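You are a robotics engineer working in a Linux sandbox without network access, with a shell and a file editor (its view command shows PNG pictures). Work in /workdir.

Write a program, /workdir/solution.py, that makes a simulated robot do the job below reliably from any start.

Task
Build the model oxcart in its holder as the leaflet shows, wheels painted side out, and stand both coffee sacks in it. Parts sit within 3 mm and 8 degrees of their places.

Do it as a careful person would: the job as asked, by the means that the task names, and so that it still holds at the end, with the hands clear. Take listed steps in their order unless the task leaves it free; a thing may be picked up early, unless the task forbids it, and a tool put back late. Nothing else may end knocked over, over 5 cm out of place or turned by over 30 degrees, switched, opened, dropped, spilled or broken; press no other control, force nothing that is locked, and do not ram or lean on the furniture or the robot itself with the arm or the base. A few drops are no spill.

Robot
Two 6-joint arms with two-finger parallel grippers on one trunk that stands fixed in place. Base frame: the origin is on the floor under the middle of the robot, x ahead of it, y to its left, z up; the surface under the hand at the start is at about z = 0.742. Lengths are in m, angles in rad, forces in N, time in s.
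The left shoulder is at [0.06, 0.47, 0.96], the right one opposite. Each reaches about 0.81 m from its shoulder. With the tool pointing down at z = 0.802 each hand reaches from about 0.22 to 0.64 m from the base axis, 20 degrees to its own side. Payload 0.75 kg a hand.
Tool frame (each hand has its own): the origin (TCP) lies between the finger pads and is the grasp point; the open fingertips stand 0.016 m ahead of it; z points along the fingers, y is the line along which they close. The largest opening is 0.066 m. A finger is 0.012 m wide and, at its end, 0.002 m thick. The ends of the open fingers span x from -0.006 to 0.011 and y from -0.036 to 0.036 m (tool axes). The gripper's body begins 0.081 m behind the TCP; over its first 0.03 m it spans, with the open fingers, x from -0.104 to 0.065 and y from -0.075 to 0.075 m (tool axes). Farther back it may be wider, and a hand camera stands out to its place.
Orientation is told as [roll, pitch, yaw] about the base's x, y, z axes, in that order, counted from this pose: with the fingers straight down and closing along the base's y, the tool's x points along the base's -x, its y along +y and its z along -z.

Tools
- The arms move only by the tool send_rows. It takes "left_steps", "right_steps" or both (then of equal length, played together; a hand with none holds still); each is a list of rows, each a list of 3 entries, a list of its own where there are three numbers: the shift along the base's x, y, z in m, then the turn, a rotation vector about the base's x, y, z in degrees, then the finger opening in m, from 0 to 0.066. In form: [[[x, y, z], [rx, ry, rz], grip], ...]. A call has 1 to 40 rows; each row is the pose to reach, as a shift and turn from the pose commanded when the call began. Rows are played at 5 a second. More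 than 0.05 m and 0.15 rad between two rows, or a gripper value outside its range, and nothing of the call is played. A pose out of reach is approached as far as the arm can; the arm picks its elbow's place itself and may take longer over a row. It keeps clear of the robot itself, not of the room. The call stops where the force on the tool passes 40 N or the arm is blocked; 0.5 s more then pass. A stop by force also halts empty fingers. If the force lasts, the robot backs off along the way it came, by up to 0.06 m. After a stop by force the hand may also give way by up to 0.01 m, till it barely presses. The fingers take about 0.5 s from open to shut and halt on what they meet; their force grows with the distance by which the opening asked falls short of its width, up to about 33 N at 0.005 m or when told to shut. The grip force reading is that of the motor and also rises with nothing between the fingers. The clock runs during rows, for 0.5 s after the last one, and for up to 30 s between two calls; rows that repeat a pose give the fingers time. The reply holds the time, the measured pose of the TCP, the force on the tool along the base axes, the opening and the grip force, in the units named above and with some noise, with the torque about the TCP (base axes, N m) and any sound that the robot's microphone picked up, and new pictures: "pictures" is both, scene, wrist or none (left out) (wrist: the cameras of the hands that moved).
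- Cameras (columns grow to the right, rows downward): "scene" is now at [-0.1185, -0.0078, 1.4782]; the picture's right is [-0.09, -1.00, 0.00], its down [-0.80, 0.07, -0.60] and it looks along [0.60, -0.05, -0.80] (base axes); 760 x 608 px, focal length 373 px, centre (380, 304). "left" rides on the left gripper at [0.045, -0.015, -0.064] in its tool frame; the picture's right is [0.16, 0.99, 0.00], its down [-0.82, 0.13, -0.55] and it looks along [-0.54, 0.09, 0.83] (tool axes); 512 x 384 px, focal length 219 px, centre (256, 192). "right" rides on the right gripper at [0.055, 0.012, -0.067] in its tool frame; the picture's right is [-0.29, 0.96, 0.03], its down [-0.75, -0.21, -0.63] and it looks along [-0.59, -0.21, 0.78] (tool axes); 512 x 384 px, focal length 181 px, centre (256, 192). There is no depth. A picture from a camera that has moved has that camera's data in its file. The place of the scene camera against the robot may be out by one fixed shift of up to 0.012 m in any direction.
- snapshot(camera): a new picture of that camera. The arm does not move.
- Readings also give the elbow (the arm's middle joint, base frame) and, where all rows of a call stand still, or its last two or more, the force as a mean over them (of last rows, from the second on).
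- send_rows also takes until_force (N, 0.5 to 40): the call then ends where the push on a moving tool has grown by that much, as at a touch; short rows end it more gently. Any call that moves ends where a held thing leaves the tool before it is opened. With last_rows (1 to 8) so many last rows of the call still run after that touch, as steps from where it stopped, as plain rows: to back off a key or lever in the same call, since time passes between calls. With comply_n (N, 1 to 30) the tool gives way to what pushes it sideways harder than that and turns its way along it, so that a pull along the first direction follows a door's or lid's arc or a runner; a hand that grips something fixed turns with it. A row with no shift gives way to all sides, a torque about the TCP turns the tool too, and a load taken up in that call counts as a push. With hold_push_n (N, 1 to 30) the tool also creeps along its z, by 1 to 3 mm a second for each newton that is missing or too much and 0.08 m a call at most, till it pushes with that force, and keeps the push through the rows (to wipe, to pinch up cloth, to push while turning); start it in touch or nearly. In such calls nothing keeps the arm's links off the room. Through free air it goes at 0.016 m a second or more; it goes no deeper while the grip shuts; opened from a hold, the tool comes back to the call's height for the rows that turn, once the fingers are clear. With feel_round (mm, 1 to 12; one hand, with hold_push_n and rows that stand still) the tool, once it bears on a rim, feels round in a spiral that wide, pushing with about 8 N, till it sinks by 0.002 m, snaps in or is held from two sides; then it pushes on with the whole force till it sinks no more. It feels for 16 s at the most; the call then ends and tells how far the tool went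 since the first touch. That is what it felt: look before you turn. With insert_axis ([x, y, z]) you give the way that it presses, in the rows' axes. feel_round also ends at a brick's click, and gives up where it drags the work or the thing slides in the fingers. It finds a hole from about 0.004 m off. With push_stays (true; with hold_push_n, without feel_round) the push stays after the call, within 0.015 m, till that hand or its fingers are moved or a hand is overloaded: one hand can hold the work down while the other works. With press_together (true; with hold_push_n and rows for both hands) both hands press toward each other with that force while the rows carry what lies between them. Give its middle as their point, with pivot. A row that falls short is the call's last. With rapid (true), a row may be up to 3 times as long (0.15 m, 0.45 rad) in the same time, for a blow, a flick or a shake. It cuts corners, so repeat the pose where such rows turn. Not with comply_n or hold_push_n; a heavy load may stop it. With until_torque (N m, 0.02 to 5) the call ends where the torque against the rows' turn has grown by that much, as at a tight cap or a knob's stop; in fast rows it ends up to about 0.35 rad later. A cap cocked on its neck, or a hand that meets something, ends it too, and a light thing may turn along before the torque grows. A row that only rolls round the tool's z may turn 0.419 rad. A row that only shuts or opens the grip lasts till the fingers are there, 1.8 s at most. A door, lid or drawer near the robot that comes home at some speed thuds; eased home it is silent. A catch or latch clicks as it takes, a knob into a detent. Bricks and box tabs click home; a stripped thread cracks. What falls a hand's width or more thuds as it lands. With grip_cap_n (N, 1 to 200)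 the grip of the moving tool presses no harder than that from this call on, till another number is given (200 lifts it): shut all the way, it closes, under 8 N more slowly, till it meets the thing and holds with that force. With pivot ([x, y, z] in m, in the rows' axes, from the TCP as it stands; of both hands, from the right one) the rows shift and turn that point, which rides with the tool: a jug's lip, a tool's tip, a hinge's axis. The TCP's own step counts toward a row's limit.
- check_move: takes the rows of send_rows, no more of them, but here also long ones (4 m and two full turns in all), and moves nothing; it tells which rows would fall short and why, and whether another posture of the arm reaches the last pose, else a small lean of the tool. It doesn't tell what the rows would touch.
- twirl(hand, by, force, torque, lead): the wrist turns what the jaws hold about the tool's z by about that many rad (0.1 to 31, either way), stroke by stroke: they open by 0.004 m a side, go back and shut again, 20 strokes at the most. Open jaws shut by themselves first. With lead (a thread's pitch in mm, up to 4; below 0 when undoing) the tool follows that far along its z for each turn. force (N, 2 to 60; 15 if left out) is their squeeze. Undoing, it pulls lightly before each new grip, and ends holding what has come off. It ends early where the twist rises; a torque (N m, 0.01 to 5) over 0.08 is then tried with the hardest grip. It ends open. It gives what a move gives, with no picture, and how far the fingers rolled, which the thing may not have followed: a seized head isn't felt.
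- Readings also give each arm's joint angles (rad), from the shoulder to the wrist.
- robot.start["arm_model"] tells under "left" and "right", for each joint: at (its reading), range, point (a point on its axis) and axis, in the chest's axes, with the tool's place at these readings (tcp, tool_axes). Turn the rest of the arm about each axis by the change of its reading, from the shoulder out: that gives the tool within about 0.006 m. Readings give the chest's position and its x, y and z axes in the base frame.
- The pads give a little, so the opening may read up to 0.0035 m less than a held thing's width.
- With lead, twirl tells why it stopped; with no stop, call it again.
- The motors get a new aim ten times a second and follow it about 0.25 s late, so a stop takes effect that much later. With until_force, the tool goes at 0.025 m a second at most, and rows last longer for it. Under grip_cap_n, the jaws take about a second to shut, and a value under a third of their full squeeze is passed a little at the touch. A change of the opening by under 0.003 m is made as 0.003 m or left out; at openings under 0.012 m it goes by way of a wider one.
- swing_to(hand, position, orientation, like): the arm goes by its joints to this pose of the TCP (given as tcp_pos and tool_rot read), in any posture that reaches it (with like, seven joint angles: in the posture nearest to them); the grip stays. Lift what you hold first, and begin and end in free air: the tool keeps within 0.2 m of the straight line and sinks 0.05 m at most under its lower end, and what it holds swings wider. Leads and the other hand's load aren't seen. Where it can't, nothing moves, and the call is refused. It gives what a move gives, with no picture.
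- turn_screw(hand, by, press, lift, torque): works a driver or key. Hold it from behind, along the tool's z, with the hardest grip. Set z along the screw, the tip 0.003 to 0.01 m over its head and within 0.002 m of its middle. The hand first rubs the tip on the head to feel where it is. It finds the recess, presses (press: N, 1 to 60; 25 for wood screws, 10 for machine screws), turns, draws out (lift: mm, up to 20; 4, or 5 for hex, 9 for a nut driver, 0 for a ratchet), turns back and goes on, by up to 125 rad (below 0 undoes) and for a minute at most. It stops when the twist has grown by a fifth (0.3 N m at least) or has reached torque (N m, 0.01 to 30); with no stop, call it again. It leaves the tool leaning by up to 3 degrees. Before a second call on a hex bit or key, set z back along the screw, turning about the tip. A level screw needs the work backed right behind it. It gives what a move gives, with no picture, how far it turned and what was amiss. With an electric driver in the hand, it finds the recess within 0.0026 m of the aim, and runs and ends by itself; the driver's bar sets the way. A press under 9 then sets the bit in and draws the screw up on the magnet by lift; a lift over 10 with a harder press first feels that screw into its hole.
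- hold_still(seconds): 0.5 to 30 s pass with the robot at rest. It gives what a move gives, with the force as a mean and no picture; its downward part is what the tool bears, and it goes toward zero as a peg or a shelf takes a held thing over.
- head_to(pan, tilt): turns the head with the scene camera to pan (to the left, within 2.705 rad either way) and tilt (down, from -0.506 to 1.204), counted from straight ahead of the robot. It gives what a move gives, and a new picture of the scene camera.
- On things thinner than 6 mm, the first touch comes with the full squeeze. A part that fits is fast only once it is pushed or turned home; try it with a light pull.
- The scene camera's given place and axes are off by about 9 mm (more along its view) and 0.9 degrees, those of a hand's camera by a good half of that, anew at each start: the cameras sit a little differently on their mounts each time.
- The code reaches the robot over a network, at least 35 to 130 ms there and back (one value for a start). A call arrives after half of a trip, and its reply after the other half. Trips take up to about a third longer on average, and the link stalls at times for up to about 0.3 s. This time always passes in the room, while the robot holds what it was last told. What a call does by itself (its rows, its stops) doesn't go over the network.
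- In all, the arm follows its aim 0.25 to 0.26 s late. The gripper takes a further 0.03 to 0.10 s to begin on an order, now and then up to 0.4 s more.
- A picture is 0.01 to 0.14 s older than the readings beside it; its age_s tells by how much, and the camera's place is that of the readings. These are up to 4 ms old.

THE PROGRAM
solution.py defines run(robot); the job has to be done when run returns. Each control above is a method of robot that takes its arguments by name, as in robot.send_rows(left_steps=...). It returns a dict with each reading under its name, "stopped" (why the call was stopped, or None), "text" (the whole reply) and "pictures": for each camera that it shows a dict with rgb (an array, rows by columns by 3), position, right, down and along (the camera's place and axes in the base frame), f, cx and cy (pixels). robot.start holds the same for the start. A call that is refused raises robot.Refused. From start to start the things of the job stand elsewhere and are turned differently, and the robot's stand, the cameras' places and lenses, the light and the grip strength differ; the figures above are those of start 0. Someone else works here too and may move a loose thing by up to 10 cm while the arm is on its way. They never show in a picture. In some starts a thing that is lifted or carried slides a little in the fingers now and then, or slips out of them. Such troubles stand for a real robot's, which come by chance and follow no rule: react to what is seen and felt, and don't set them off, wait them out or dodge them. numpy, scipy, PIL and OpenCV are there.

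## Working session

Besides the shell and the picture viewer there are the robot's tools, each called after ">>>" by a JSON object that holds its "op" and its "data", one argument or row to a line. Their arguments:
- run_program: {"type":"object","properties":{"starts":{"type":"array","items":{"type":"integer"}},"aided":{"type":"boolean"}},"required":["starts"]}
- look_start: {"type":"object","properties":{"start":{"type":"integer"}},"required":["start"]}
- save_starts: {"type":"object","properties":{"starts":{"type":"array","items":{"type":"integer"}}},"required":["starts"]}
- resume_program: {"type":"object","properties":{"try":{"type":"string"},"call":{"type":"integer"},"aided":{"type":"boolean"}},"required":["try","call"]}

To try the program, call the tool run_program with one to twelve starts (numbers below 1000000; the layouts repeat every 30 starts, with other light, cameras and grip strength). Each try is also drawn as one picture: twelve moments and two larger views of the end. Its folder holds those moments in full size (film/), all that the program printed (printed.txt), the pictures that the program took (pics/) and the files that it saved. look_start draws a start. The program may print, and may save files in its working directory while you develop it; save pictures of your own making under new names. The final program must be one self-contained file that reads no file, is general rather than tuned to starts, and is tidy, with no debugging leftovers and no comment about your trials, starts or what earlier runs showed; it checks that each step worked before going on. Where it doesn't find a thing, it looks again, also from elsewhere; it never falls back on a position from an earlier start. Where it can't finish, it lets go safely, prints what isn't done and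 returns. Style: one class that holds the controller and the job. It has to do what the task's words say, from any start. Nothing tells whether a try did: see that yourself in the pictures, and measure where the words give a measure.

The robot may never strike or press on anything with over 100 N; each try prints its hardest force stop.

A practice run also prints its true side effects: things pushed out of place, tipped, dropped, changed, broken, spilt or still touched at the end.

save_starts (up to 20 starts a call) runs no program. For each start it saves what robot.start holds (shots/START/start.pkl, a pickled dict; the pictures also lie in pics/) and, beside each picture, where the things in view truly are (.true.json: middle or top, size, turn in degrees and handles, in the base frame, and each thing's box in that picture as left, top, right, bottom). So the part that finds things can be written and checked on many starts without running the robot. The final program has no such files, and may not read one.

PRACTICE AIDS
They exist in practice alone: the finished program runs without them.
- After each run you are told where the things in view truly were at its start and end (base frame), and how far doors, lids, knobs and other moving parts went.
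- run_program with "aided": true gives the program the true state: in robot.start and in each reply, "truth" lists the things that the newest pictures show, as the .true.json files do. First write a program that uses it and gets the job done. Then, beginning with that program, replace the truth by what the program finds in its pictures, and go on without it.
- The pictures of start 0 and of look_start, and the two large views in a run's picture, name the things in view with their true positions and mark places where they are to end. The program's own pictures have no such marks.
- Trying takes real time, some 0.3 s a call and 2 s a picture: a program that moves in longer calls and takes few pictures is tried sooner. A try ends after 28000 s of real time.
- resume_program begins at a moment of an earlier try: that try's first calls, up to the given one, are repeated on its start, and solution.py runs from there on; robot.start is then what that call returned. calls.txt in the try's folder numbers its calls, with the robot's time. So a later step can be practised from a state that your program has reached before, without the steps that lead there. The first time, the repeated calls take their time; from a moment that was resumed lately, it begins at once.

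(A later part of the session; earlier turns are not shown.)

```bash
cd /workdir && cat src/25_models.py src/40_kin.py src/45_job.py
```

```text
def hole(outline, normal=UP):
    return outline, normal, "hole", "plain"


def cart_shape():
    axle = lathe([(4.3, -AXLE_TIP), (5.6, 3 - AXLE_TIP), (5.6, AXLE_TIP - 3), (4.3, AXLE_TIP)])
    solids = [(box(72, 50, (-13.7, 0)), "orange"), (box((-200.2, -50), 7, (-25.7, POLE_TOP)), "orange"),
              (box(10.9, SHOULDER_Y, (-34.5, -13.7)), "orange"), (axle @ rx(QUARTER) + [0, 0, AXLE_Z], "pale"),
              (box((-174.6, 64.4), 39.4, (-BED_HEIGHT, -77.8)), "brown"),
              (box((11.6, 49.8), 29.7, (-77.8, -13.7)), "brown"), (box((-49.8, -11.6), 29.7, (-77.8, -13.7)), "brown"),
              (box((-165, -145.6), 11.6, (-77.8, -25.7)), "brown")]
    marks = [hole(ring(6.36, 0, 4, x, y)) for x, y in SOCKETS] + [hole(ring(2.4, POLE_TOP, 12, POLE_HOLE))]
    for y in (-AXLE_HOLE, AXLE_HOLE):
        rim = ring(2.1, AXLE_Z, 12, 0, y)
        marks.append(hole(rim + np.outer(np.sqrt(5.6 ** 2 - rim[:, 0] ** 2), UP)))
    marks += [(ring(3.8, -77.5, 12, x, y), UP, "white", "brown") for x in (-69.9, -160.4) for y in (-27.9, 27.9)]
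    return make_shape(solids, marks)


def wheel_shape():
    star = np.array([rz(k * np.pi / 16) @ [20 if k % 2 else 28, 0, 7.7] for k in range(32)])
    kite = np.array([(52, 0, 7.7), (37.5, 5.9, 7.7), (28, 0, 7.7), (37.5, -5.9, 7.7)])
    return make_shape([(lathe([(12.9, 7.7), (12.9, 23.1)]), "blue"), (lathe([(55.7, 0), (55.7, 7.7)], 48), "black")],
                      [hole(ring(6.5, 23.1)), hole(ring(6.5)[::-1], -UP), (star, UP, "white", "blue")]
                      + [(kite @ rz(k * np.pi / 8), UP, "yellow", "brown") for k in range(16)])


def post_shape():
    lips = [np.vstack([box((4.5, 8), (a, b), (0, 51.2)), box((4.5, 7), (a + 1, b - 1), (0, 52.7))])
            for a, b in ((-7.8, -2.9), (2.9, 7.8))]
    return make_shape([(box((-7.8, 4.5), (-7.8, 4.5), (0, 55.6)), "blue")]
                      + [(lip[:, order], "blue") for lip in lips for order in ([0, 1, 2], [1, 0, 2])]
                      + [(np.vstack([box(4.2, 4.2, (-10.3, 0)), box(3.2, 3.2, (-11.8, 0))]), "pale"),
                         (lathe([(2.2, 55.6), (5, 61.8), (1.5, 65.4)], 16), "yellow")])


def board_shape(half, rosettes):
    arch = [(half * u, 56.3 - 11.3 * u * u) for u in np.linspace(-1, 1, 9)]
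    return make_shape([(slab([(-half, 0), (half, 0)] + arch, 2.4), "orange")],
                      [(ring(8.2, 2.4, 16, x, 22.8) @ face.T, face[:, 2], "blue", "orange")
                       for x in rosettes for face in (rx(QUARTER), rz(np.pi) @ rx(QUARTER))])


def yoke_shape():
    wing = ([(9.4, 0), (17.7, 0), (22.9, 7), (22.9, 19.6), (13.2, 15.6), (8.3, 6.9), (8.3, 3)],
            [(22.9, 7), (35.2, 10), (35.2, 21.6), (22.9, 19.6)], [(35.2, 10), (47.1, 7), (50.4, 17.9), (35.2, 21.6)],
            [(47.1, 7), (52.4, 0), (61.8, 0), (66.2, 12), (62, 21.6), (50.4, 17.9)])
    return make_shape([(box(13.2, 7.9, (6.9, 15.6)), "red")]
                      + [(slab(outline, 7.7) * [k, 1, 1], "red") for outline in wing for k in (-1, 1)],
                      [hole(ring(2.4, 15.6, 12))])


def stocked(stand, parts):
    """A stand together with the parts that it holds at first, for finding it."""
    return make_shape(stand.solids + [(points + place, paint) for solids, place in parts for points, paint in solids])


QUARTER = np.pi / 2
BED_HEIGHT, AXLE_Z, AXLE_TIP, AXLE_HOLE, SHOULDER_Y, POLE_TOP, POLE_HOLE = 84.1, -25.5, 104.1, 94.6, 53.6, -14.0, -182.3
SOCKETS = [(-60.1, -38.05), (60.1, -38.05), (60.1, 38.05), (-60.1, 38.05)]
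BLOCK_SEATS = [(x, 0, 25.6) for x in (-75, -25, 25, 75)]
RACK_SEATS = [(0, y, 8.3) for y in (-60, -20, 20, 60)]
WEDGE = np.array([(8.4, 0, 17), (-1.3, 0, 16.6), (8.4, 1.7, 17), (-1.3, 1.7, 16.6),
                  (19, 4.7, -35.6), (19, 24.6, -35.6), (-24.5, 6.2, -47.8), (-24.5, 26, -47.8)])
SHAPES = {
    "cart": cart_shape(), "wheel": wheel_shape(), "post": post_shape(), "yoke": yoke_shape(),
    "side board": board_shape(55.2, (-25.2, 25.2)), "end board": board_shape(33.2, (0,)),
    "collar": make_shape([(lathe([(10.9, 0), (10.9, 8.2)]), "yellow")], [hole(ring(6.5, 8.2)), hole(ring(6.5)[::-1], -UP)]),
    "pin": make_shape([(lathe([(5.7, 0), (5.7, 10.9), (3.4, 14)]), "red"),
                       (lathe([(0.9, -19.8), (1.65, -16.5), (1.65, 0)], 16), "brass")]),
    "sack": make_shape([(lathe([(17, 0), (21.7, 7.5), (21.6, 41), (15.6, 51.3), (7.3, 61)]), "burlap"),
                        (lathe([(7.3, 61), (10.8, 68.3)]), "burlap")]),
    "block": make_shape([(box(100, (-85, 25), (0, 25.6)), "plain")], [hole(ring(2.5, 25.6, 12, x, -60)) for x in (-50, 0, 50)]),
    "rack": make_shape([(box(45, 85, (0, 18.9)), "plain")]),
    "leaflet": make_shape([(slab([(0, 0), (3, 0), (146, 250), (143, 250)], 190), "white")], spacing=3),
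    "finger tip": make_shape([(WEDGE, "black")]),
    "finger": make_shape([(WEDGE, "black"), (slab([(18, -34), (27, -42), (27, -52), (20, -75), (-18, -75), (-26, -48)], 12)
                                             + [0, 17, 0], "black")], spacing=2),
    "palm": make_shape([(box(20, 76, (-96, -72)), "black"), (box((0, 66), 24, (-95, -62)), "black"),
                        (box(32, 30, (-225, -95)), "black"), (box((-108, 0), 26, (-142, -95)), "black")], spacing=5),
    "forearm": make_shape([(lathe([(42, -35), (36, 320)], 8), "black")], spacing=10),
    "upper arm": make_shape([(slab([(-50, -220), (50, -220), (95, 335), (-30, 335)], 60), "black")], spacing=20),
}
ROUGH = {
    "wheel": make_shape(SHAPES["wheel"].solids),
    "block": stocked(SHAPES["block"], [([(box(7.9, 7.9, (0, 55)), "blue"), SHAPES["post"].solids[-1]], seat)
                                       for seat in BLOCK_SEATS]),
    "rack": stocked(SHAPES["rack"], [(SHAPES[kind].solids, seat)
                                     for kind, seat in zip(("side board", "end board") * 2, RACK_SEATS)]),
}


# ---------------------------------------------------------------- the arms

SIDES = ("left", "right")
OTHER = {"left": "right", "right": "left"}
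SHOULDERS = {"left": np.array([0.06, 0.47, 0.96]), "right": np.array([0.06, -0.47, 0.96])}
READING_SIGNS = {"left": np.array([-1, 1, 1, -1, 1, -1]), "right": np.ones(6)}
UPPER_ARM, FOREARM, HAND = np.array([0.05955, 0, 0.3]), 0.3, 0.19974
LOWEST, HIGHEST = np.array([-2.0, -1.3, 0.3, -2.7, 0.2, -3.0]), np.array([2.0, 1.2, 2.9, 2.7, 2.15, 3.0])
WIDE = 0.066


def links(side, joints):
    """The frames of the upper arm, the forearm and the tool."""
    upper = pose(rz(joints[0]) @ ry(joints[1]), SHOULDERS[side])
    fore = upper @ pose(ry(joints[2]), UPPER_ARM)
    wrist = rz(joints[3]) @ ry(joints[4]) @ rz(joints[5])
    return upper, fore, fore @ pose(wrist, FOREARM * UP + HAND * wrist[:, 2])


def joints_for(side, tools):
    """Joint angles for any array of tool poses; not a number where a pose is out of reach."""
    wrist = tools[..., :3, 3] - HAND * tools[..., :3, 2] - SHOULDERS[side]
    upper, crook = norm(UPPER_ARM), np.arctan2(UPPER_ARM[0], UPPER_ARM[2])
    bend = np.arccos(np.clip(((wrist * wrist).sum(axis=-1) - upper ** 2 - FOREARM ** 2) / (2 * upper * FOREARM), -1, 1))
    waist = np.arctan2(wrist[..., 1], wrist[..., 0])
    lift = (np.arctan2(norm(wrist[..., :2]), wrist[..., 2])
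            - np.arctan2(FOREARM * np.sin(bend), upper + FOREARM * np.cos(bend)))
    cw, sw, cp, sp = (f(a)[..., None] for a in (waist, lift + bend) for f in (np.cos, np.sin))
    outward, y = cw * tools[..., 0, :3] + sw * tools[..., 1, :3], cw * tools[..., 1, :3] - sw * tools[..., 0, :3]
    x, z = cp * outward - sp * tools[..., 2, :3], sp * outward + cp * tools[..., 2, :3]
    joints = np.stack([waist, lift - crook, bend + crook, np.arctan2(y[..., 2], x[..., 2]),
                       np.arccos(np.clip(z[..., 2], -1, 1)), np.arctan2(z[..., 1], -z[..., 0])], axis=-1)
    return np.where(((joints > LOWEST) & (joints < HIGHEST)).all(axis=-1, keepdims=True), joints, np.nan)


def strain(joints):
    """A cost that grows toward the ends of the joints' ranges, infinite out of reach."""
    room = np.minimum(joints - LOWEST, HIGHEST - joints) / [0.3, 0.15, 0.7, 0.6, 0.35, 0.3]
    return np.nan_to_num((6 * np.maximum(1 - room, 0) ** 3).sum(axis=-1), nan=np.inf)


def lead(joints):
    """By how much the aims must lead the joints against weight and friction: turning back, turning on."""
    reach = UPPER_ARM @ [np.cos(joints[1]), 0, np.sin(joints[1])] + FOREARM * np.sin(joints[1] + joints[2])
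    sag = np.array([0, 2 + 38 * reach, 8.5, 0, 2, 0])
    friction = np.array([2.5, 5 + sag[1] / 3, 6, 1.5, 1.5, 1.5])
    return np.array([-sag - friction, -sag + friction]) * 1e-3


def scaled(frame, scale=1.0):
    return frame * [scale * MM, scale * MM, scale * MM, 1]


def fingers_at(tool, gap):
    return [(SHAPES["finger"], scaled(tool @ shift([0, k * gap / 2, 0])) * [1, k, 1, 1]) for k in (1, -1)]


def arm_solids(side, joints, gap):
    upper, fore, tool = links(side, joints)
    return fingers_at(tool, gap) + [(SHAPES["palm"], scaled(tool)), (SHAPES["forearm"], scaled(fore)),
                                    (SHAPES["upper arm"], scaled(upper))]


# ---------------------------------------------------------------- the job's data

# Where each hand looks at first: x and y in mm (no y: along the cart), heading from the arm's own and lean
# of the view in degrees, distance in mm, and wrist roll in degrees.
SURVEY = [(-40, None, 0, 30, 300, 0), (-20, None, 35, 50, 200, -40), (10, None, 60, 60, 220, -120),
          (-30, None, 0, 65, 200, -160), (-120, None, -30, 45, 180, -90), (330, 170, 0, 15, 260, -30),
          (330, 400, 0, 20, 260, 0), (380, 330, 70, 50, 280, 0),
          (590, 400, 0, 20, 260, 0), (620, 170, 0, 15, 260, 30),
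          (90, None, -50, 35, 200, 60), (20, None, -45, 65, 220, 130), (0, None, 0, 20, 170, 20)]


# How each thing can lie: its turn, and the angle about the vertical after which it looks the same.
UPRIGHT, ON_SIDE, UPSIDE_DOWN = np.eye(3), rx(QUARTER), rx(np.pi)
LIES = {"block": [(UPRIGHT, 360)], "rack": [(UPRIGHT, 360)], "wheel": [(UPRIGHT, 1), (UPSIDE_DOWN, 1)],
        "collar": [(UPRIGHT, 1), (ON_SIDE, 180)], "pin": [(ON_SIDE, 360)], "post": [(ON_SIDE, 360)],
        "side board": [(ON_SIDE, 360)], "end board": [(ON_SIDE, 360)], "sack": [(UPRIGHT, 1), (ON_SIDE, 360)],
        "yoke": [(UPRIGHT, 180), (ON_SIDE, 360), (UPSIDE_DOWN, 180)]}
# Into how many equal poses each part can be turned about its own z.
SYMMETRY = {"wheel": 24, "collar": 24, "pin": 24, "sack": 24, "post": 1, "side board": 2, "end board": 2, "yoke": 2}
X, Y, Z = np.eye(3)


def fan(point, closing, toward, widest, width, room=99, cost=0.0):
    """Grips round a point, tilted from one direction; room is how far the fingertips may pass the point."""
    grips = []
    for angle, sign in itertools.product(np.arange(-widest, widest + 1, 11) * DEG, (1, -1)):
        z = turn(closing * angle) @ toward
        axes = np.c_[np.cross(sign * closing, z), sign * closing, z]
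        bite = min(4.5, (room - 4.85 * abs(np.sin(angle))) / max(np.cos(angle), 0.1))
        grips.append((point, pose(axes, -axes @ [3.5 * MM, 0, (16.8 - bite) * MM]), width, cost + 0.3 * angle ** 2))
    return grips


def board_grips(half):
    return [*(fan((u * half, 0, 47 - 11 * u * u), Y, -Z, 77, 4.8, cost=abs(u)) for u in (-0.55, 0, 0.55)),
            *(fan((k * (half - 9), 0, 16), Y, -k * X, 44, 4.8, cost=1) for k in (1, -1)),
            *(fan((0, k * 2.4, 28.1), Z, -k * Y, 33, 56.3, 4.6, 2) for k in (1, -1))]


GRIPS = {kind: [np.array(column) for column in zip(*sum(fans, []))] for kind, fans in {
    "wheel": [fan((0, 0, 15), Y, -Z, 44, 25.8, 6.2), fan((44, 0, 3.85), Z, -X, 66, 7.7, cost=2)],
    "collar": [fan((0, 0, 5), Y, -Z, 44, 21.8, 4.3), fan((0, 0, 4.1), Y, -X, 44, 21.8, cost=2)],
    "pin": [fan((0, 0, 6), X, -Y, 55, 11.4, 5), fan((0, 0, -2.9), Z, -Y, 44, 33.8, 5, 4)],
    "post": [fan((0, 0, z), closing, -Z, widest, 15.8, cost=cost)
             for z, widest, cost in ((42, 88, 0), (14, 110, 0.5)) for closing in (X, Y)],
    "side board": board_grips(55.2), "end board": board_grips(33.2),
    "yoke": [*(fan((x, 0, 14), Y, -Z, 66, 15.4, cost=abs(x) / 60) for x in (-57, -27, 27, 57)),
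             *(fan((x, 0, 14), Y, Z, 44, 15.4, cost=2) for x in (-35, 35)),
             *(fan((x, 0, 15.2), Z, k * Y, 44, 12.5, 6.5, 2) for x in (-35, 35) for k in (1, -1))],
    "sack": [fan((0, 0, 65), Y, -Z, 55, 20), fan((0, 0, 35), Y, -Z, 110, 43.2, cost=1)],
}.items()}


def goal(kind, place, rotation, depth, way=Z, tip=0.0, drops=(0,), guides=()):
    """Where a part belongs on the cart, from which way and over what depth it goes in.

    tip is the z of its leading end, drops are heights from which it may slide home by itself, and
    guides are the numbers of the earlier goals whose parts it enters.
    """
    return Record(kind=kind, place=np.array(place, float), rotation=rotation, depth=depth, way=way, tip=tip * Z,
                  drops=drops, guides=guides)


SLIDES = (0, 12, 24, 34, 42)
LEAFLET = [
    *(goal("wheel", (0, k * SHOULDER_Y, AXLE_Z), rx(-k * QUARTER), 50.5, k * Y) for k in (1, -1)),
    *(goal("collar", (0, k * 77, AXLE_Z), rx(-k * QUARTER), 27.1, k * Y) for k in (1, -1)),
    *(goal("pin", (0, k * AXLE_HOLE, -19.9), UPRIGHT, 19.8, tip=-19.8) for k in (1, -1)),
    *(goal("post", (*SOCKETS[k], 0), rz(k * QUARTER), 11.8, tip=-11.8) for k in (2, 1, 3, 0)),
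    *(goal("side board", (0, k * 38.05, 0), UPRIGHT, 55.6, drops=SLIDES, guides=g) for k, g in ((1, (6, 8)), (-1, (7, 9)))),
    *(goal("end board", (k * 60.1, 0, 0), rz(QUARTER), 55.6, drops=SLIDES, guides=g) for k, g in ((1, (6, 7)), (-1, (8, 9)))),
    goal("yoke", (POLE_HOLE, 0, -20.9), rz(QUARTER), 6.9),
    goal("pin", (POLE_HOLE, 0, -5.3), UPRIGHT, 19.8, tip=-19.8, guides=(14,)),
    *(goal("sack", (k * 26, 0, 0), UPRIGHT, 58, drops=(0, 8)) for k in (1, -1)),
]
```

```bash
cd /workdir && cat src/30_vision.py src/50_class.py
```

```text
# ---------------------------------------------------------------- matching models to pictures

def chroma(colours):
    colours = np.asarray(colours, np.float32) + 6
    return colours / (3 * grey(colours))


def likeness(colours, paint):
    """How well colours (..., 3) agree with a paint, allowing for shade and sheen."""
    hue = chroma(paint) - 1 / 3
    depth = norm(hue)
    seen = chroma(colours) - 1 / 3
    along = dot(seen, hue) / (depth + 1e-6)
    across = np.maximum(dot(seen, seen) - along ** 2, 0)
    return np.exp(-0.5 * (across / 0.06 ** 2 + (along - depth) ** 2 / (0.04 + 0.25 * depth) ** 2))


def project(view, points):
    """Pixels of points that are given in the camera's axes."""
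    return points[..., :2] / np.maximum(points[..., 2:], 1e-4) * view.f + view.centre


def in_frame(view, pixels, border=4):
    height, width = view.rgb.shape[:2]
    return ((np.abs(pixels[..., 0] - width / 2) < width / 2 - border)
            & (np.abs(pixels[..., 1] - height / 2) < height / 2 - border))


def look_up(image, pixels):
    pixels = np.ascontiguousarray(pixels, np.float32)
    return cv2.remap(image, pixels, None, cv2.INTER_LINEAR, borderMode=cv2.BORDER_REPLICATE)


def visible_edges(view, shape, placed, screens, pitch=2.0, most=450, framed=True):
    """Samples of the shape's edges that show in the view; placed maps mm to camera axes.

    A screen is (shape, matrix from the camera's axes to its mm, margin in mm).
    """
    eye = np.linalg.inv(placed)[:3, 3]
    sight = unit(eye - shape.at)
    first, second = dot(sight, shape.first), dot(sight, shape.second)
    outline = first * second < 0
    index = np.flatnonzero(outline | ((shape.kind != SMOOTH) & (np.minimum(first, second) > 0.12)))
    at, along = apply(placed, shape.at[index]), shape.along[index] @ placed[:3, :3].T
    pixel = project(view, at)
    span = norm(project(view, at + along) - pixel) * shape.length[index]
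    span *= (at[:, 2] > 0.04) & (in_frame(view, pixel) | (not framed))
    index = index[shape.rank[index] * max(pitch, span.sum() / most) < span]
    lifted = shape.at[index] + 0.3 * unit(shape.first[index] + shape.second[index])
    keep = cast(shape, eye, lifted) == 1
    for other, back, swell in screens:
        keep[keep] = cast(other, back[:3, 3], apply(back @ placed, lifted[keep]), swell) == 1
    index = index[keep]
    at = apply(placed, shape.at[index])
    plane = np.cross(at, shape.along[index] @ placed[:3, :3].T)
    plane *= (np.sign((plane * (shape.outward[index] @ placed[:3, :3].T)).sum(axis=1))
              / norm(plane[:, :2]))[:, None]
    lever = (plane * view.f / at[:, 2:])[:, :, None] * np.c_[shape.at[index], np.ones(len(index))][:, None, :]
    return Record(index=index, pixel=project(view, at), normal=plane[:, :2], lever=lever.reshape(-1, 12),
                  paint=shape.paint[index], around=shape.around[index],
                  crease=(shape.kind[index] == CREASE) & ~outline[index])


def find_steps(view, edges, reach):
    """Rates each place across each edge sample as the true edge, and keeps the best few."""
    offsets = np.arange(-reach - 2, reach + 2.1, 0.5)
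    pixels = edges.pixel[:, None] + edges.normal[:, None] * offsets[:, None]
    sideways = edges.normal[:, None, ::-1] * [0.8, -0.8]
    colour = sum(look_up(view.rgb, pixels + k * sideways).astype(np.float32) for k in (-1, 0, 1)) / 3
    inner, outer = colour[:, 1:-7], colour[:, 7:-1]
    change = colour[:, 6:-2] - colour[:, 2:-6]
    change = change - 0.4 * grey(change)
    contrast = norm(change)
    floor = 3 + 0.04 * grey(inner + outer)[..., 0]
    paint = PALETTE[edges.paint][:, None]
    inside, outside = likeness(inner, paint), likeness(outer, paint)
    fits = np.where(edges.crease[:, None], 0.1 + 0.6 * np.sqrt(inside * outside),
                    0.1 + 0.5 * inside + 0.5 * np.clip(2 * (inside - outside), -0.1, 0.8))
    darker = np.clip(0.3 + 3 * np.log((outer.max(axis=2) + 8) / (inner.max(axis=2) + 8)), 0.03, 1)
    fits = np.where(np.isin(edges.paint, (PAINTS.index("hole"), PAINTS.index("black")))[:, None]
                    & ~edges.crease[:, None], darker, fits)
    fits = np.where(edges.paint[:, None] == PAINTS.index("burlap"), np.maximum(fits, darker * inside), fits)
    fits[edges.paint == PAINTS.index("plain")] = 0.6
    expected = unit(PALETTE[edges.around] - PALETTE[edges.paint])[:, None]
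    agreement = np.clip(dot(outer - inner, expected) / (norm(outer - inner) + 1), 0.3, 1) ** 3
    fits = np.where(edges.around[:, None] > 0, agreement, fits)
    rating = fits * contrast ** 2 / (contrast ** 2 + floor ** 2)
    before, here, after = contrast[:, :-2], contrast[:, 1:-1], contrast[:, 2:]
    rating = rating[:, 1:-1] * ((here >= before) & (here > after))
    place = offsets[5:-5] + 0.25 * np.clip((after - before) / (2 * here - before - after + 1e-6), -1, 1)
    best = np.argsort(-rating, axis=1)[:, :8]
    edges.place, edges.rating = np.take_along_axis(place, best, 1), np.take_along_axis(rating, best, 1)


def support(place, rating, moved, blur):
    """How well the found steps back each edge sample when it is moved by so many pixels."""
    return rating * np.exp(-0.5 * ((place - moved[:, None]) / blur) ** 2)


def settle_fit(slopes, place, rating, weight, origin, step, blurs):
    """Iterates soft matches and least squares under a unit prior about -origin."""
    for blur in blurs:
        moved = slopes @ step
        share = support(place, rating, moved, blur)
        share /= share.sum(axis=1, keepdims=True) + 0.15
        trust = weight / max(blur * 0.6, 0.4) ** 2
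        information = slopes.T @ (slopes * (trust * share.sum(axis=1))[:, None]) + np.eye(len(step))
        step = np.linalg.solve(information, slopes.T @ (trust * (share * place).sum(axis=1)) - origin)
    merit = weight @ np.log(1 + support(place, rating, slopes @ step, 0.8).max(axis=1) / 0.15)
    return merit - 0.25 * ((origin + step) ** 2).sum(), step, information


def likely_steps(slopes, place, rating, weight, rng, count=3000):
    """The best few of many draws from the prior, taken along the ways that move the picture most."""
    _, strength, ways = np.linalg.svd(slopes * np.sqrt(weight / weight.sum())[:, None], full_matrices=False)
    ways = ways[:max(1, min(4, (strength > 1.2).sum()))]
    blur = np.clip(strength[0] / 4, 1.5, 3)
    reach = int(np.abs(place).max()) + 6
    grid = np.arange(-reach, reach + 1, dtype=np.float32)
    misses = np.minimum(((np.float32(place.T)[..., None] - grid) / np.float32(blur)) ** 2, 30)
    table = (np.float32(rating.T)[..., None] * np.exp(-0.5 * misses)).max(axis=0)
    draws = rng.normal(size=(count, len(ways))) * 1.2
    moved = np.clip(np.rint(draws @ (ways @ slopes.T)).astype(int) + reach, 0, 2 * reach)
    merit = table[np.arange(len(table)), moved] @ weight - 0.1 * (draws ** 2).sum(axis=1)
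    steps = []
    for _ in range(6):
        best = merit.argmax()
        steps.append(draws[best] @ ways)
        merit[norm((draws - draws[best]) * strength[:len(ways)]) < 1.5 * blur] = -np.inf
    return steps


def fit_models(sights, place_all, mean, covariance, rounds=3):
    """Finds the unknowns that lay the models on the pictures.

    place_all(values) gives each sight's model-to-camera matrix. Returns the values and their
    covariance, and notes on each sight how much of it shows and how well it agrees.
    """
    spread, axes = np.linalg.eigh(covariance)
    root = axes * np.sqrt(np.maximum(spread, 1e-16))
    placed = place_all(mean)
    change = np.stack([(place_all(mean + 1e-5 * e) - placed)[:, :3].reshape(-1, 12) / 1e-5
                       for e in np.eye(len(mean))], axis=2) @ root
    state, information = np.zeros(len(mean)), np.eye(len(mean))
    rng = np.random.default_rng(0)
    for stage in range(rounds):
        shown = []
        for sight, matrix, slope in zip(sights, place_all(mean + root @ state), change):
            edges = visible_edges(sight.view, sight.shape, matrix, sight.screens)
            sight.edges, sight.count, sight.score = edges, len(edges.index), 0.0
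            if sight.count >= 6:
                edges.slopes = edges.lever @ slope
                doubt = np.percentile(norm(edges.slopes), 80)
                find_steps(sight.view, edges, int(np.clip(3 * doubt + 2, 4, (45, 8, 4)[min(stage, 2)])))
                edges.weight = np.full(sight.count, 1 / (2 + sight.count / 60))
                shown.append(sight)
        if not shown:
            return mean, covariance
        data = [np.concatenate([getattr(s.edges, name) for s in shown]) for name in ("slopes", "place", "rating", "weight")]
        starts = [np.zeros(len(mean))]
        if stage == 0 and np.percentile(norm(data[0]), 90) > 1.5:
            starts += likely_steps(*data, rng)
        blurs = ((3, 2.2, 1.6, 1.2, 0.9, 0.8), (1.6, 1.2, 0.9, 0.7), (0.8, 0.65, 0.6))[min(stage, 2)]
        _, step, information = max((settle_fit(*data, state, start, blurs) for start in starts), key=lambda r: r[0])
        state = state + step
        for sight in shown:
            edges = sight.edges
            edges.backing = support(edges.place, edges.rating, edges.slopes @ step, 0.9).max(axis=1)
            sight.score = np.minimum(edges.backing / 0.4, 1).mean()
    return mean + root @ state, root @ np.linalg.solve(information, root.T)


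def shrunk(view, step):
    """The view's colours and edge directions, with one cell to so many pixels."""
    if step not in view.cache:
        colours = cv2.GaussianBlur(view.rgb.astype(np.float32), (0, 0), 0.55 * step)[::step, ::step]
        across, down = (cv2.Sobel(colours - 0.4 * grey(colours), -1, *order) / 4
                        for order in ((1, 0), (0, 1)))
        xx, yy, xy = dot(across, across), dot(down, down), dot(across, down)
        floor = (4 + 0.08 * grey(colours)[..., 0]) ** 2 + 0.25 * cv2.dilate(xx + yy, np.ones((3, 3)))
        gain = 1.25 / (xx + yy + floor)
        view.cache[step] = colours, np.dstack([(xx - yy) * gain, 2 * xy * gain, np.ones_like(gain)])
    return view.cache[step]


def paint_map(view, step, paint):
    if (step, paint) not in view.cache:
        view.cache[step, paint] = likeness(shrunk(view, step)[0], PALETTE[paint]).astype(np.float32)
    return view.cache[step, paint]


def slide_over(view, shape, placed, offsets, step):
    """How well the shape's edges match at each offset (camera axes): summed rating and share in sight."""
    edges = visible_edges(view, shape, placed, (), pitch=step, most=70, framed=False)
    colours, directions = shrunk(view, step)
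    total, shown = np.zeros(len(offsets)), np.zeros(len(offsets))
    for paint in np.unique(edges.paint):
        nx, ny = np.float32(edges.normal[edges.paint == paint].T[..., None])
        points = apply(placed, shape.at[edges.index[edges.paint == paint]])
        x, y, z = np.float32(points.T)[:, :, None] + np.float32(offsets.T)[:, None]
        u, v = (x * view.f / z + view.centre[0]) / step, (y * view.f / z + view.centre[1]) / step
        seen = cv2.remap(directions, u, v, cv2.INTER_LINEAR)
        rating = np.maximum(seen[..., 0] * (2 * nx * nx - 1) + seen[..., 1] * (2 * nx * ny), -0.2)
        if PAINTS[paint] in ("plain", "hole", "black"):
            rating *= 0.7
        else:
            inside, outside = (cv2.remap(paint_map(view, step, paint), u + k * nx, v + k * ny, cv2.INTER_LINEAR)
                               for k in (-1.2, 1.8))
            contrast = inside - outside
            if PAINTS[paint] == "burlap":
                dim, lit = (grey(cv2.remap(colours, u + k * nx, v + k * ny, cv2.INTER_LINEAR))[..., 0] for k in (-1.2, 1.8))
                contrast = 4 * np.log((lit + 8) / (dim + 8))
            rating *= 0.25 + 0.5 * inside + np.clip(contrast, -0.25, 0.5)
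        total += rating.sum(axis=0) / len(edges.index)
        shown += seen[..., 2].sum(axis=0) / len(edges.index)
    return total, shown


def groove_signs(sight):
    """How striped each of a post's four faces looks, and how well it shows."""
    across, along = np.meshgrid(np.linspace(-5, 5, 11), np.linspace(6, 46, 12))
    signs = np.zeros((2, 4))
    for face in range(4):
        axes = rz(face * QUARTER)
        points = np.c_[np.full(across.size, 8.4), across.ravel(), along.ravel()] @ axes.T
        seen = apply(sight.placed, points)
        pixels = project(sight.view, seen)
        shown = in_frame(sight.view, pixels) & (dot(unit(seen), unit(sight.placed[:3, :3] @ axes[:, 0])) < -0.2)
        for other, back, swell in sight.screens:
            shown &= cast(other, back[:3, 3], apply(back, seen), swell + 1) == 1
        pixels = pixels.reshape(*across.shape, 2)[shown.reshape(across.shape).all(axis=1)]
        if len(pixels) >= 4:
            profile = np.log(grey(np.float32(look_up(sight.view.rgb, pixels))).mean(axis=0).ravel() + 4)
            sideways = unit(pixels[-1, 5] - pixels[0, 5])[::-1] * [1, -1]
            weight = np.clip(abs((pixels[0, -1] - pixels[0, 0]) @ sideways) - 2.5, 0, 6) * len(pixels) / 72
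            signs[:, face] = weight * min(max(profile[:3].mean(), profile[-3:].mean()) - profile[3:8].min(), 0.4), weight
    return signs

# ---------------------------------------------------------------- the controller and the job

SCALE, CART = 0, slice(1, 5)
MOUNT = {"scene": slice(5, 11), "left": slice(11, 17), "right": slice(17, 23)}
OFFSETS = {"left": slice(23, 29), "right": slice(29, 35)}
STRAY = np.array([1.2, 1.0, 1.0, 3.0, 3.0, 3.0]) * 1e-3


class Trouble(Exception):
    """A step went wrong; it may be tried again."""


class OxcartBuilder:
    def __init__(self, robot):
        self.robot = robot
        self.rng = np.random.default_rng(1)
        self.arms = {side: Record(side=side, grip=WIDE, held=None, stray=np.zeros(6), way=np.zeros(6, int),
                                  bias=np.zeros((2, 6)), moves=0) for side in SIDES}
        self.tuning = np.zeros(35)
        self.tuning[SCALE] = 1
        self.table = 0.742
        self.bodies = []
        self.note(robot.start)
        for arm in self.arms.values():
            arm.aim = arm.read + lead(arm.read).mean(axis=0)
            arm.mount = inverse(links(arm.side, arm.read)[2]) @ self.stated_eye(robot.start["pictures"][arm.side])

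    # ------------------------------------------------------------ what is where

    def note(self, reply):
        for side, arm in self.arms.items():
            if side + "_finger_gap" in reply:
                arm.read = np.delete(reply[side + "_joint angles"], 2) * READING_SIGNS[side]
                arm.gap = reply[side + "_finger_gap"]
        return reply

    @property
    def mm(self):
        """One millimetre of the models, in metres."""
        return self.tuning[SCALE] * MM

    def joints(self, arm):
        return arm.read + self.tuning[OFFSETS[arm.side]] + arm.stray

    def tool(self, arm):
        return links(arm.side, self.joints(arm))[2]

    def where(self, body):
        return self.tool(body.holder) @ body.pose if body.holder else body.pose

    def solid(self, body, frame=None):
        return body.shape, scaled(self.where(body) if frame is None else frame, self.tuning[SCALE])

    def robot_solids(self, side):
        return arm_solids(side, self.joints(self.arms[side]), self.arms[side].gap)

    def scenery(self, *without):
        return [self.solid(body) for body in self.bodies
                if body.known and not body.holder and not any(body is other for other in without)]

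    def room(self, movers, obstacles, far=20.0):
        """The least gap in mm from the movers to the obstacles and the table."""
        lowest = min(apply(matrix, shape.corners)[:, 2].min() for shape, matrix in movers)
        return clearance(movers, obstacles, min(far, (lowest - self.table) / MM))

    def arm_room(self, arm, joints, obstacles, far=20.0):
        movers = arm_solids(arm.side, joints, arm.gap)[:4]
        if arm.held:
            movers.append(self.solid(arm.held, links(arm.side, joints)[2] @ arm.held.pose))
        return self.room(movers, obstacles, far)

    def add_body(self, kind, frame=None):
        body = Record(kind=kind, shape=SHAPES[kind], pose=frame, holder=None, known=frame is not None,
                      home=None, entered=None, stocked=False, signs=0)
        self.bodies.append(body)
        return body

    # ------------------------------------------------------------ moving

    def play(self, arm, aims, **options):
        """Sends joint aims as rows."""
        steps = [arm.aim]
        for joints in aims:
            twist = twist_between(links(arm.side, steps[-1])[2], links(arm.side, joints)[2])
            steps += list(np.linspace(steps[-1], joints, 2 + int(max(norm(twist[:3]) / 0.045, norm(twist[3:]) / 0.14)))[1:])
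        for first in range(1, len(steps), 40):
            part, start = steps[first:first + 40], links(arm.side, arm.aim)[2]
            twists = [twist_between(start, links(arm.side, joints)[2]) for joints in part]
            rows = [[twist[:3].tolist(), (twist[3:] / DEG).tolist(), float(arm.grip)] for twist in twists]
            reply = self.note(self.robot.send_rows(**{arm.side + "_steps": rows}, **options))
            arm.moves += 1
            arm.aim = arm.read.copy() if reply["stopped"] else part[-1]
            if reply["stopped"]:
                raise Trouble(reply["stopped"])

    def follow(self, arm, path, pace=0.03, free=True):
        """Moves along true joint angles, leading each joint by what its friction holds back.

        pace is the tool's way per row. In free air the lag that is left corrects the next move.
        """
        path = np.array([self.joints(arm), *path])
        if not np.isfinite(path).all():
            raise Trouble("out of reach")
        path = np.vstack([path[:1]] + [np.linspace(a, b, 2 + int(np.abs(b - a).max() / 0.1))[1:]
                                       for a, b in zip(path, path[1:])])
        tools = [links(arm.side, joints)[2] for joints in path]
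        twists = np.array([twist_between(a, b) for a, b in zip(tools, tools[1:])])
        effort = np.r_[0, np.cumsum(np.max([norm(twists[:, :3]) / pace, norm(twists[:, 3:]) / 0.115,
                                            np.abs(np.diff(path, axis=0)).max(axis=1) / 0.16], axis=0) + 1e-6)]
        count = int(effort[-1] + 1.5 * np.sqrt(min(effort[-1], 5))) + 1
        speed = np.minimum(np.minimum(np.arange(count) + 1, count - np.arange(count)), 4)
        wanted = np.array([np.interp(np.cumsum(speed) / speed.sum() * effort[-1], effort, joint) for joint in path.T]).T
        aims, reached, moved = [arm.aim], arm.read.copy(), np.zeros(6, bool)
        for joints in wanted - (path[0] - arm.read):
            moving = np.abs(joints - reached) > np.where(moved & ((joints > reached) == arm.way), 0, 6e-4)
            arm.way = np.where(moving, joints > reached, arm.way)
            aims.append(np.where(moving, joints + np.choose(arm.way, lead(joints) + arm.bias), aims[-1]))
            reached, moved = np.where(moving, joints, reached), moved | moving
        self.play(arm, aims[1:] + aims[-1:])
        if free:
            miss = (reached - arm.read) * moved
            arm.bias = np.clip(arm.bias + miss * np.where(arm.way == [[0], [1]], 0.35, 0.15), -0.012, 0.012)

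    def glide(self, arm, *tools, pace=0.012, free=True):
        """Moves the tool in straight lines."""
        frames = [self.tool(arm)]
        for tool in tools:
            start = frames[-1]
            twist = twist_between(start, tool)
            frames += [nudged(start, twist * u) for u in np.linspace(0, 1, 2 + int(norm(twist[:3]) / 0.01))[1:]]
        self.follow(arm, joints_for(arm.side, np.array(frames[1:])), pace, free)

    def raised(self, arm, joints, height):
        """Joint angles with the tool so much higher, turned as it is, and drawn in if need be."""
        tool = links(arm.side, joints)[2]
        inward = unit((SHOULDERS[arm.side] - tool[:3, 3]) * [1, 1, 0])
        for back in (0, 0.03, 0.06, 0.1, -0.05):
            result = joints_for(arm.side, shift(height * UP + back * inward) @ tool)
            if np.abs(result - joints).max() < 1.2:
                return result
        return joints - [0, 2 * height, 0, 0, 0, 0]

    def travel(self, arm, goal):
        """Goes to joint angles by a way that is clear of everything known."""
        start, obstacles = self.joints(arm), self.scenery() + self.robot_solids(OTHER[arm.side])
        ends = [(joints, self.arm_room(arm, joints, obstacles)) for joints in (start, goal)]
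        lever = np.array([650, 650, 450, 200, 220, 110])

        def is_clear(route):
            samples = np.vstack([np.linspace(a, b, 2 + int(norm((b - a) * lever) / 22)) for a, b in zip(route, route[1:])])
            for joints in self.rng.permutation(samples):
                margin = min([18] + [min(0.7 * room, room - 1) + 0.08 * norm((joints - end) * lever) for end, room in ends])
                if self.arm_room(arm, joints, obstacles, margin + 1) < margin:
                    return False
            return True

        lifts = sorted(itertools.product((0, 0.04, 0.09, 0.16), repeat=2), key=sum)
        for attempt in range(120):
            first, last = lifts[attempt] if attempt < len(lifts) else self.rng.uniform(0.02, 0.16, 2)
            route = [start, self.raised(arm, start, first), self.raised(arm, goal, last), goal]
            if attempt >= len(lifts):
                middle = (route[1] + route[2]) / 2 + self.rng.normal(size=6) * [0.3, 0.2, 0.2, 0.4, 0.3, 0.6] + [0, -0.4, 0.3, 0, 0, 0]
                route.insert(2, np.clip(middle, LOWEST + 0.15, HIGHEST - 0.1))
            if is_clear(route):
                fading = np.exp(-norm(goal - start))
                arm.stray, arm.bias = arm.stray * fading, arm.bias * fading
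                self.follow(arm, route[1:])
                return
        raise Trouble("no clear way")

    def set_grip(self, arm, opening, **options):
        arm.grip = min(opening, WIDE)
        self.play(arm, [arm.aim] * 3, **options)

    def parking(self, arm):
        return np.array([0.0, -0.45, 1.9, 0, 1.4, 0]) + 0.15 * np.sign(SHOULDERS[arm.side][1]) * np.eye(6)[0]

    def park(self, arm):
        if np.abs(self.joints(arm) - self.parking(arm))[:3].max() > 0.1:
            self.travel(arm, self.parking(arm))

    def reset_aim(self, arm):
        """Makes the robot's commanded pose the one that the rows are counted from."""
        tool = links(arm.side, arm.aim)[2]
        r = tool[:3, :3] @ ry(np.pi)
        angles = [np.arctan2(r[2, 1], r[2, 2]), -np.arcsin(r[2, 0]), np.arctan2(r[1, 0], r[0, 0])]
        self.note(self.robot.swing_to(hand=arm.side, position=tool[:3, 3].tolist(), orientation=list(map(float, angles)),
                                      like=np.insert(arm.aim * READING_SIGNS[arm.side], 2, 0).tolist()))
```

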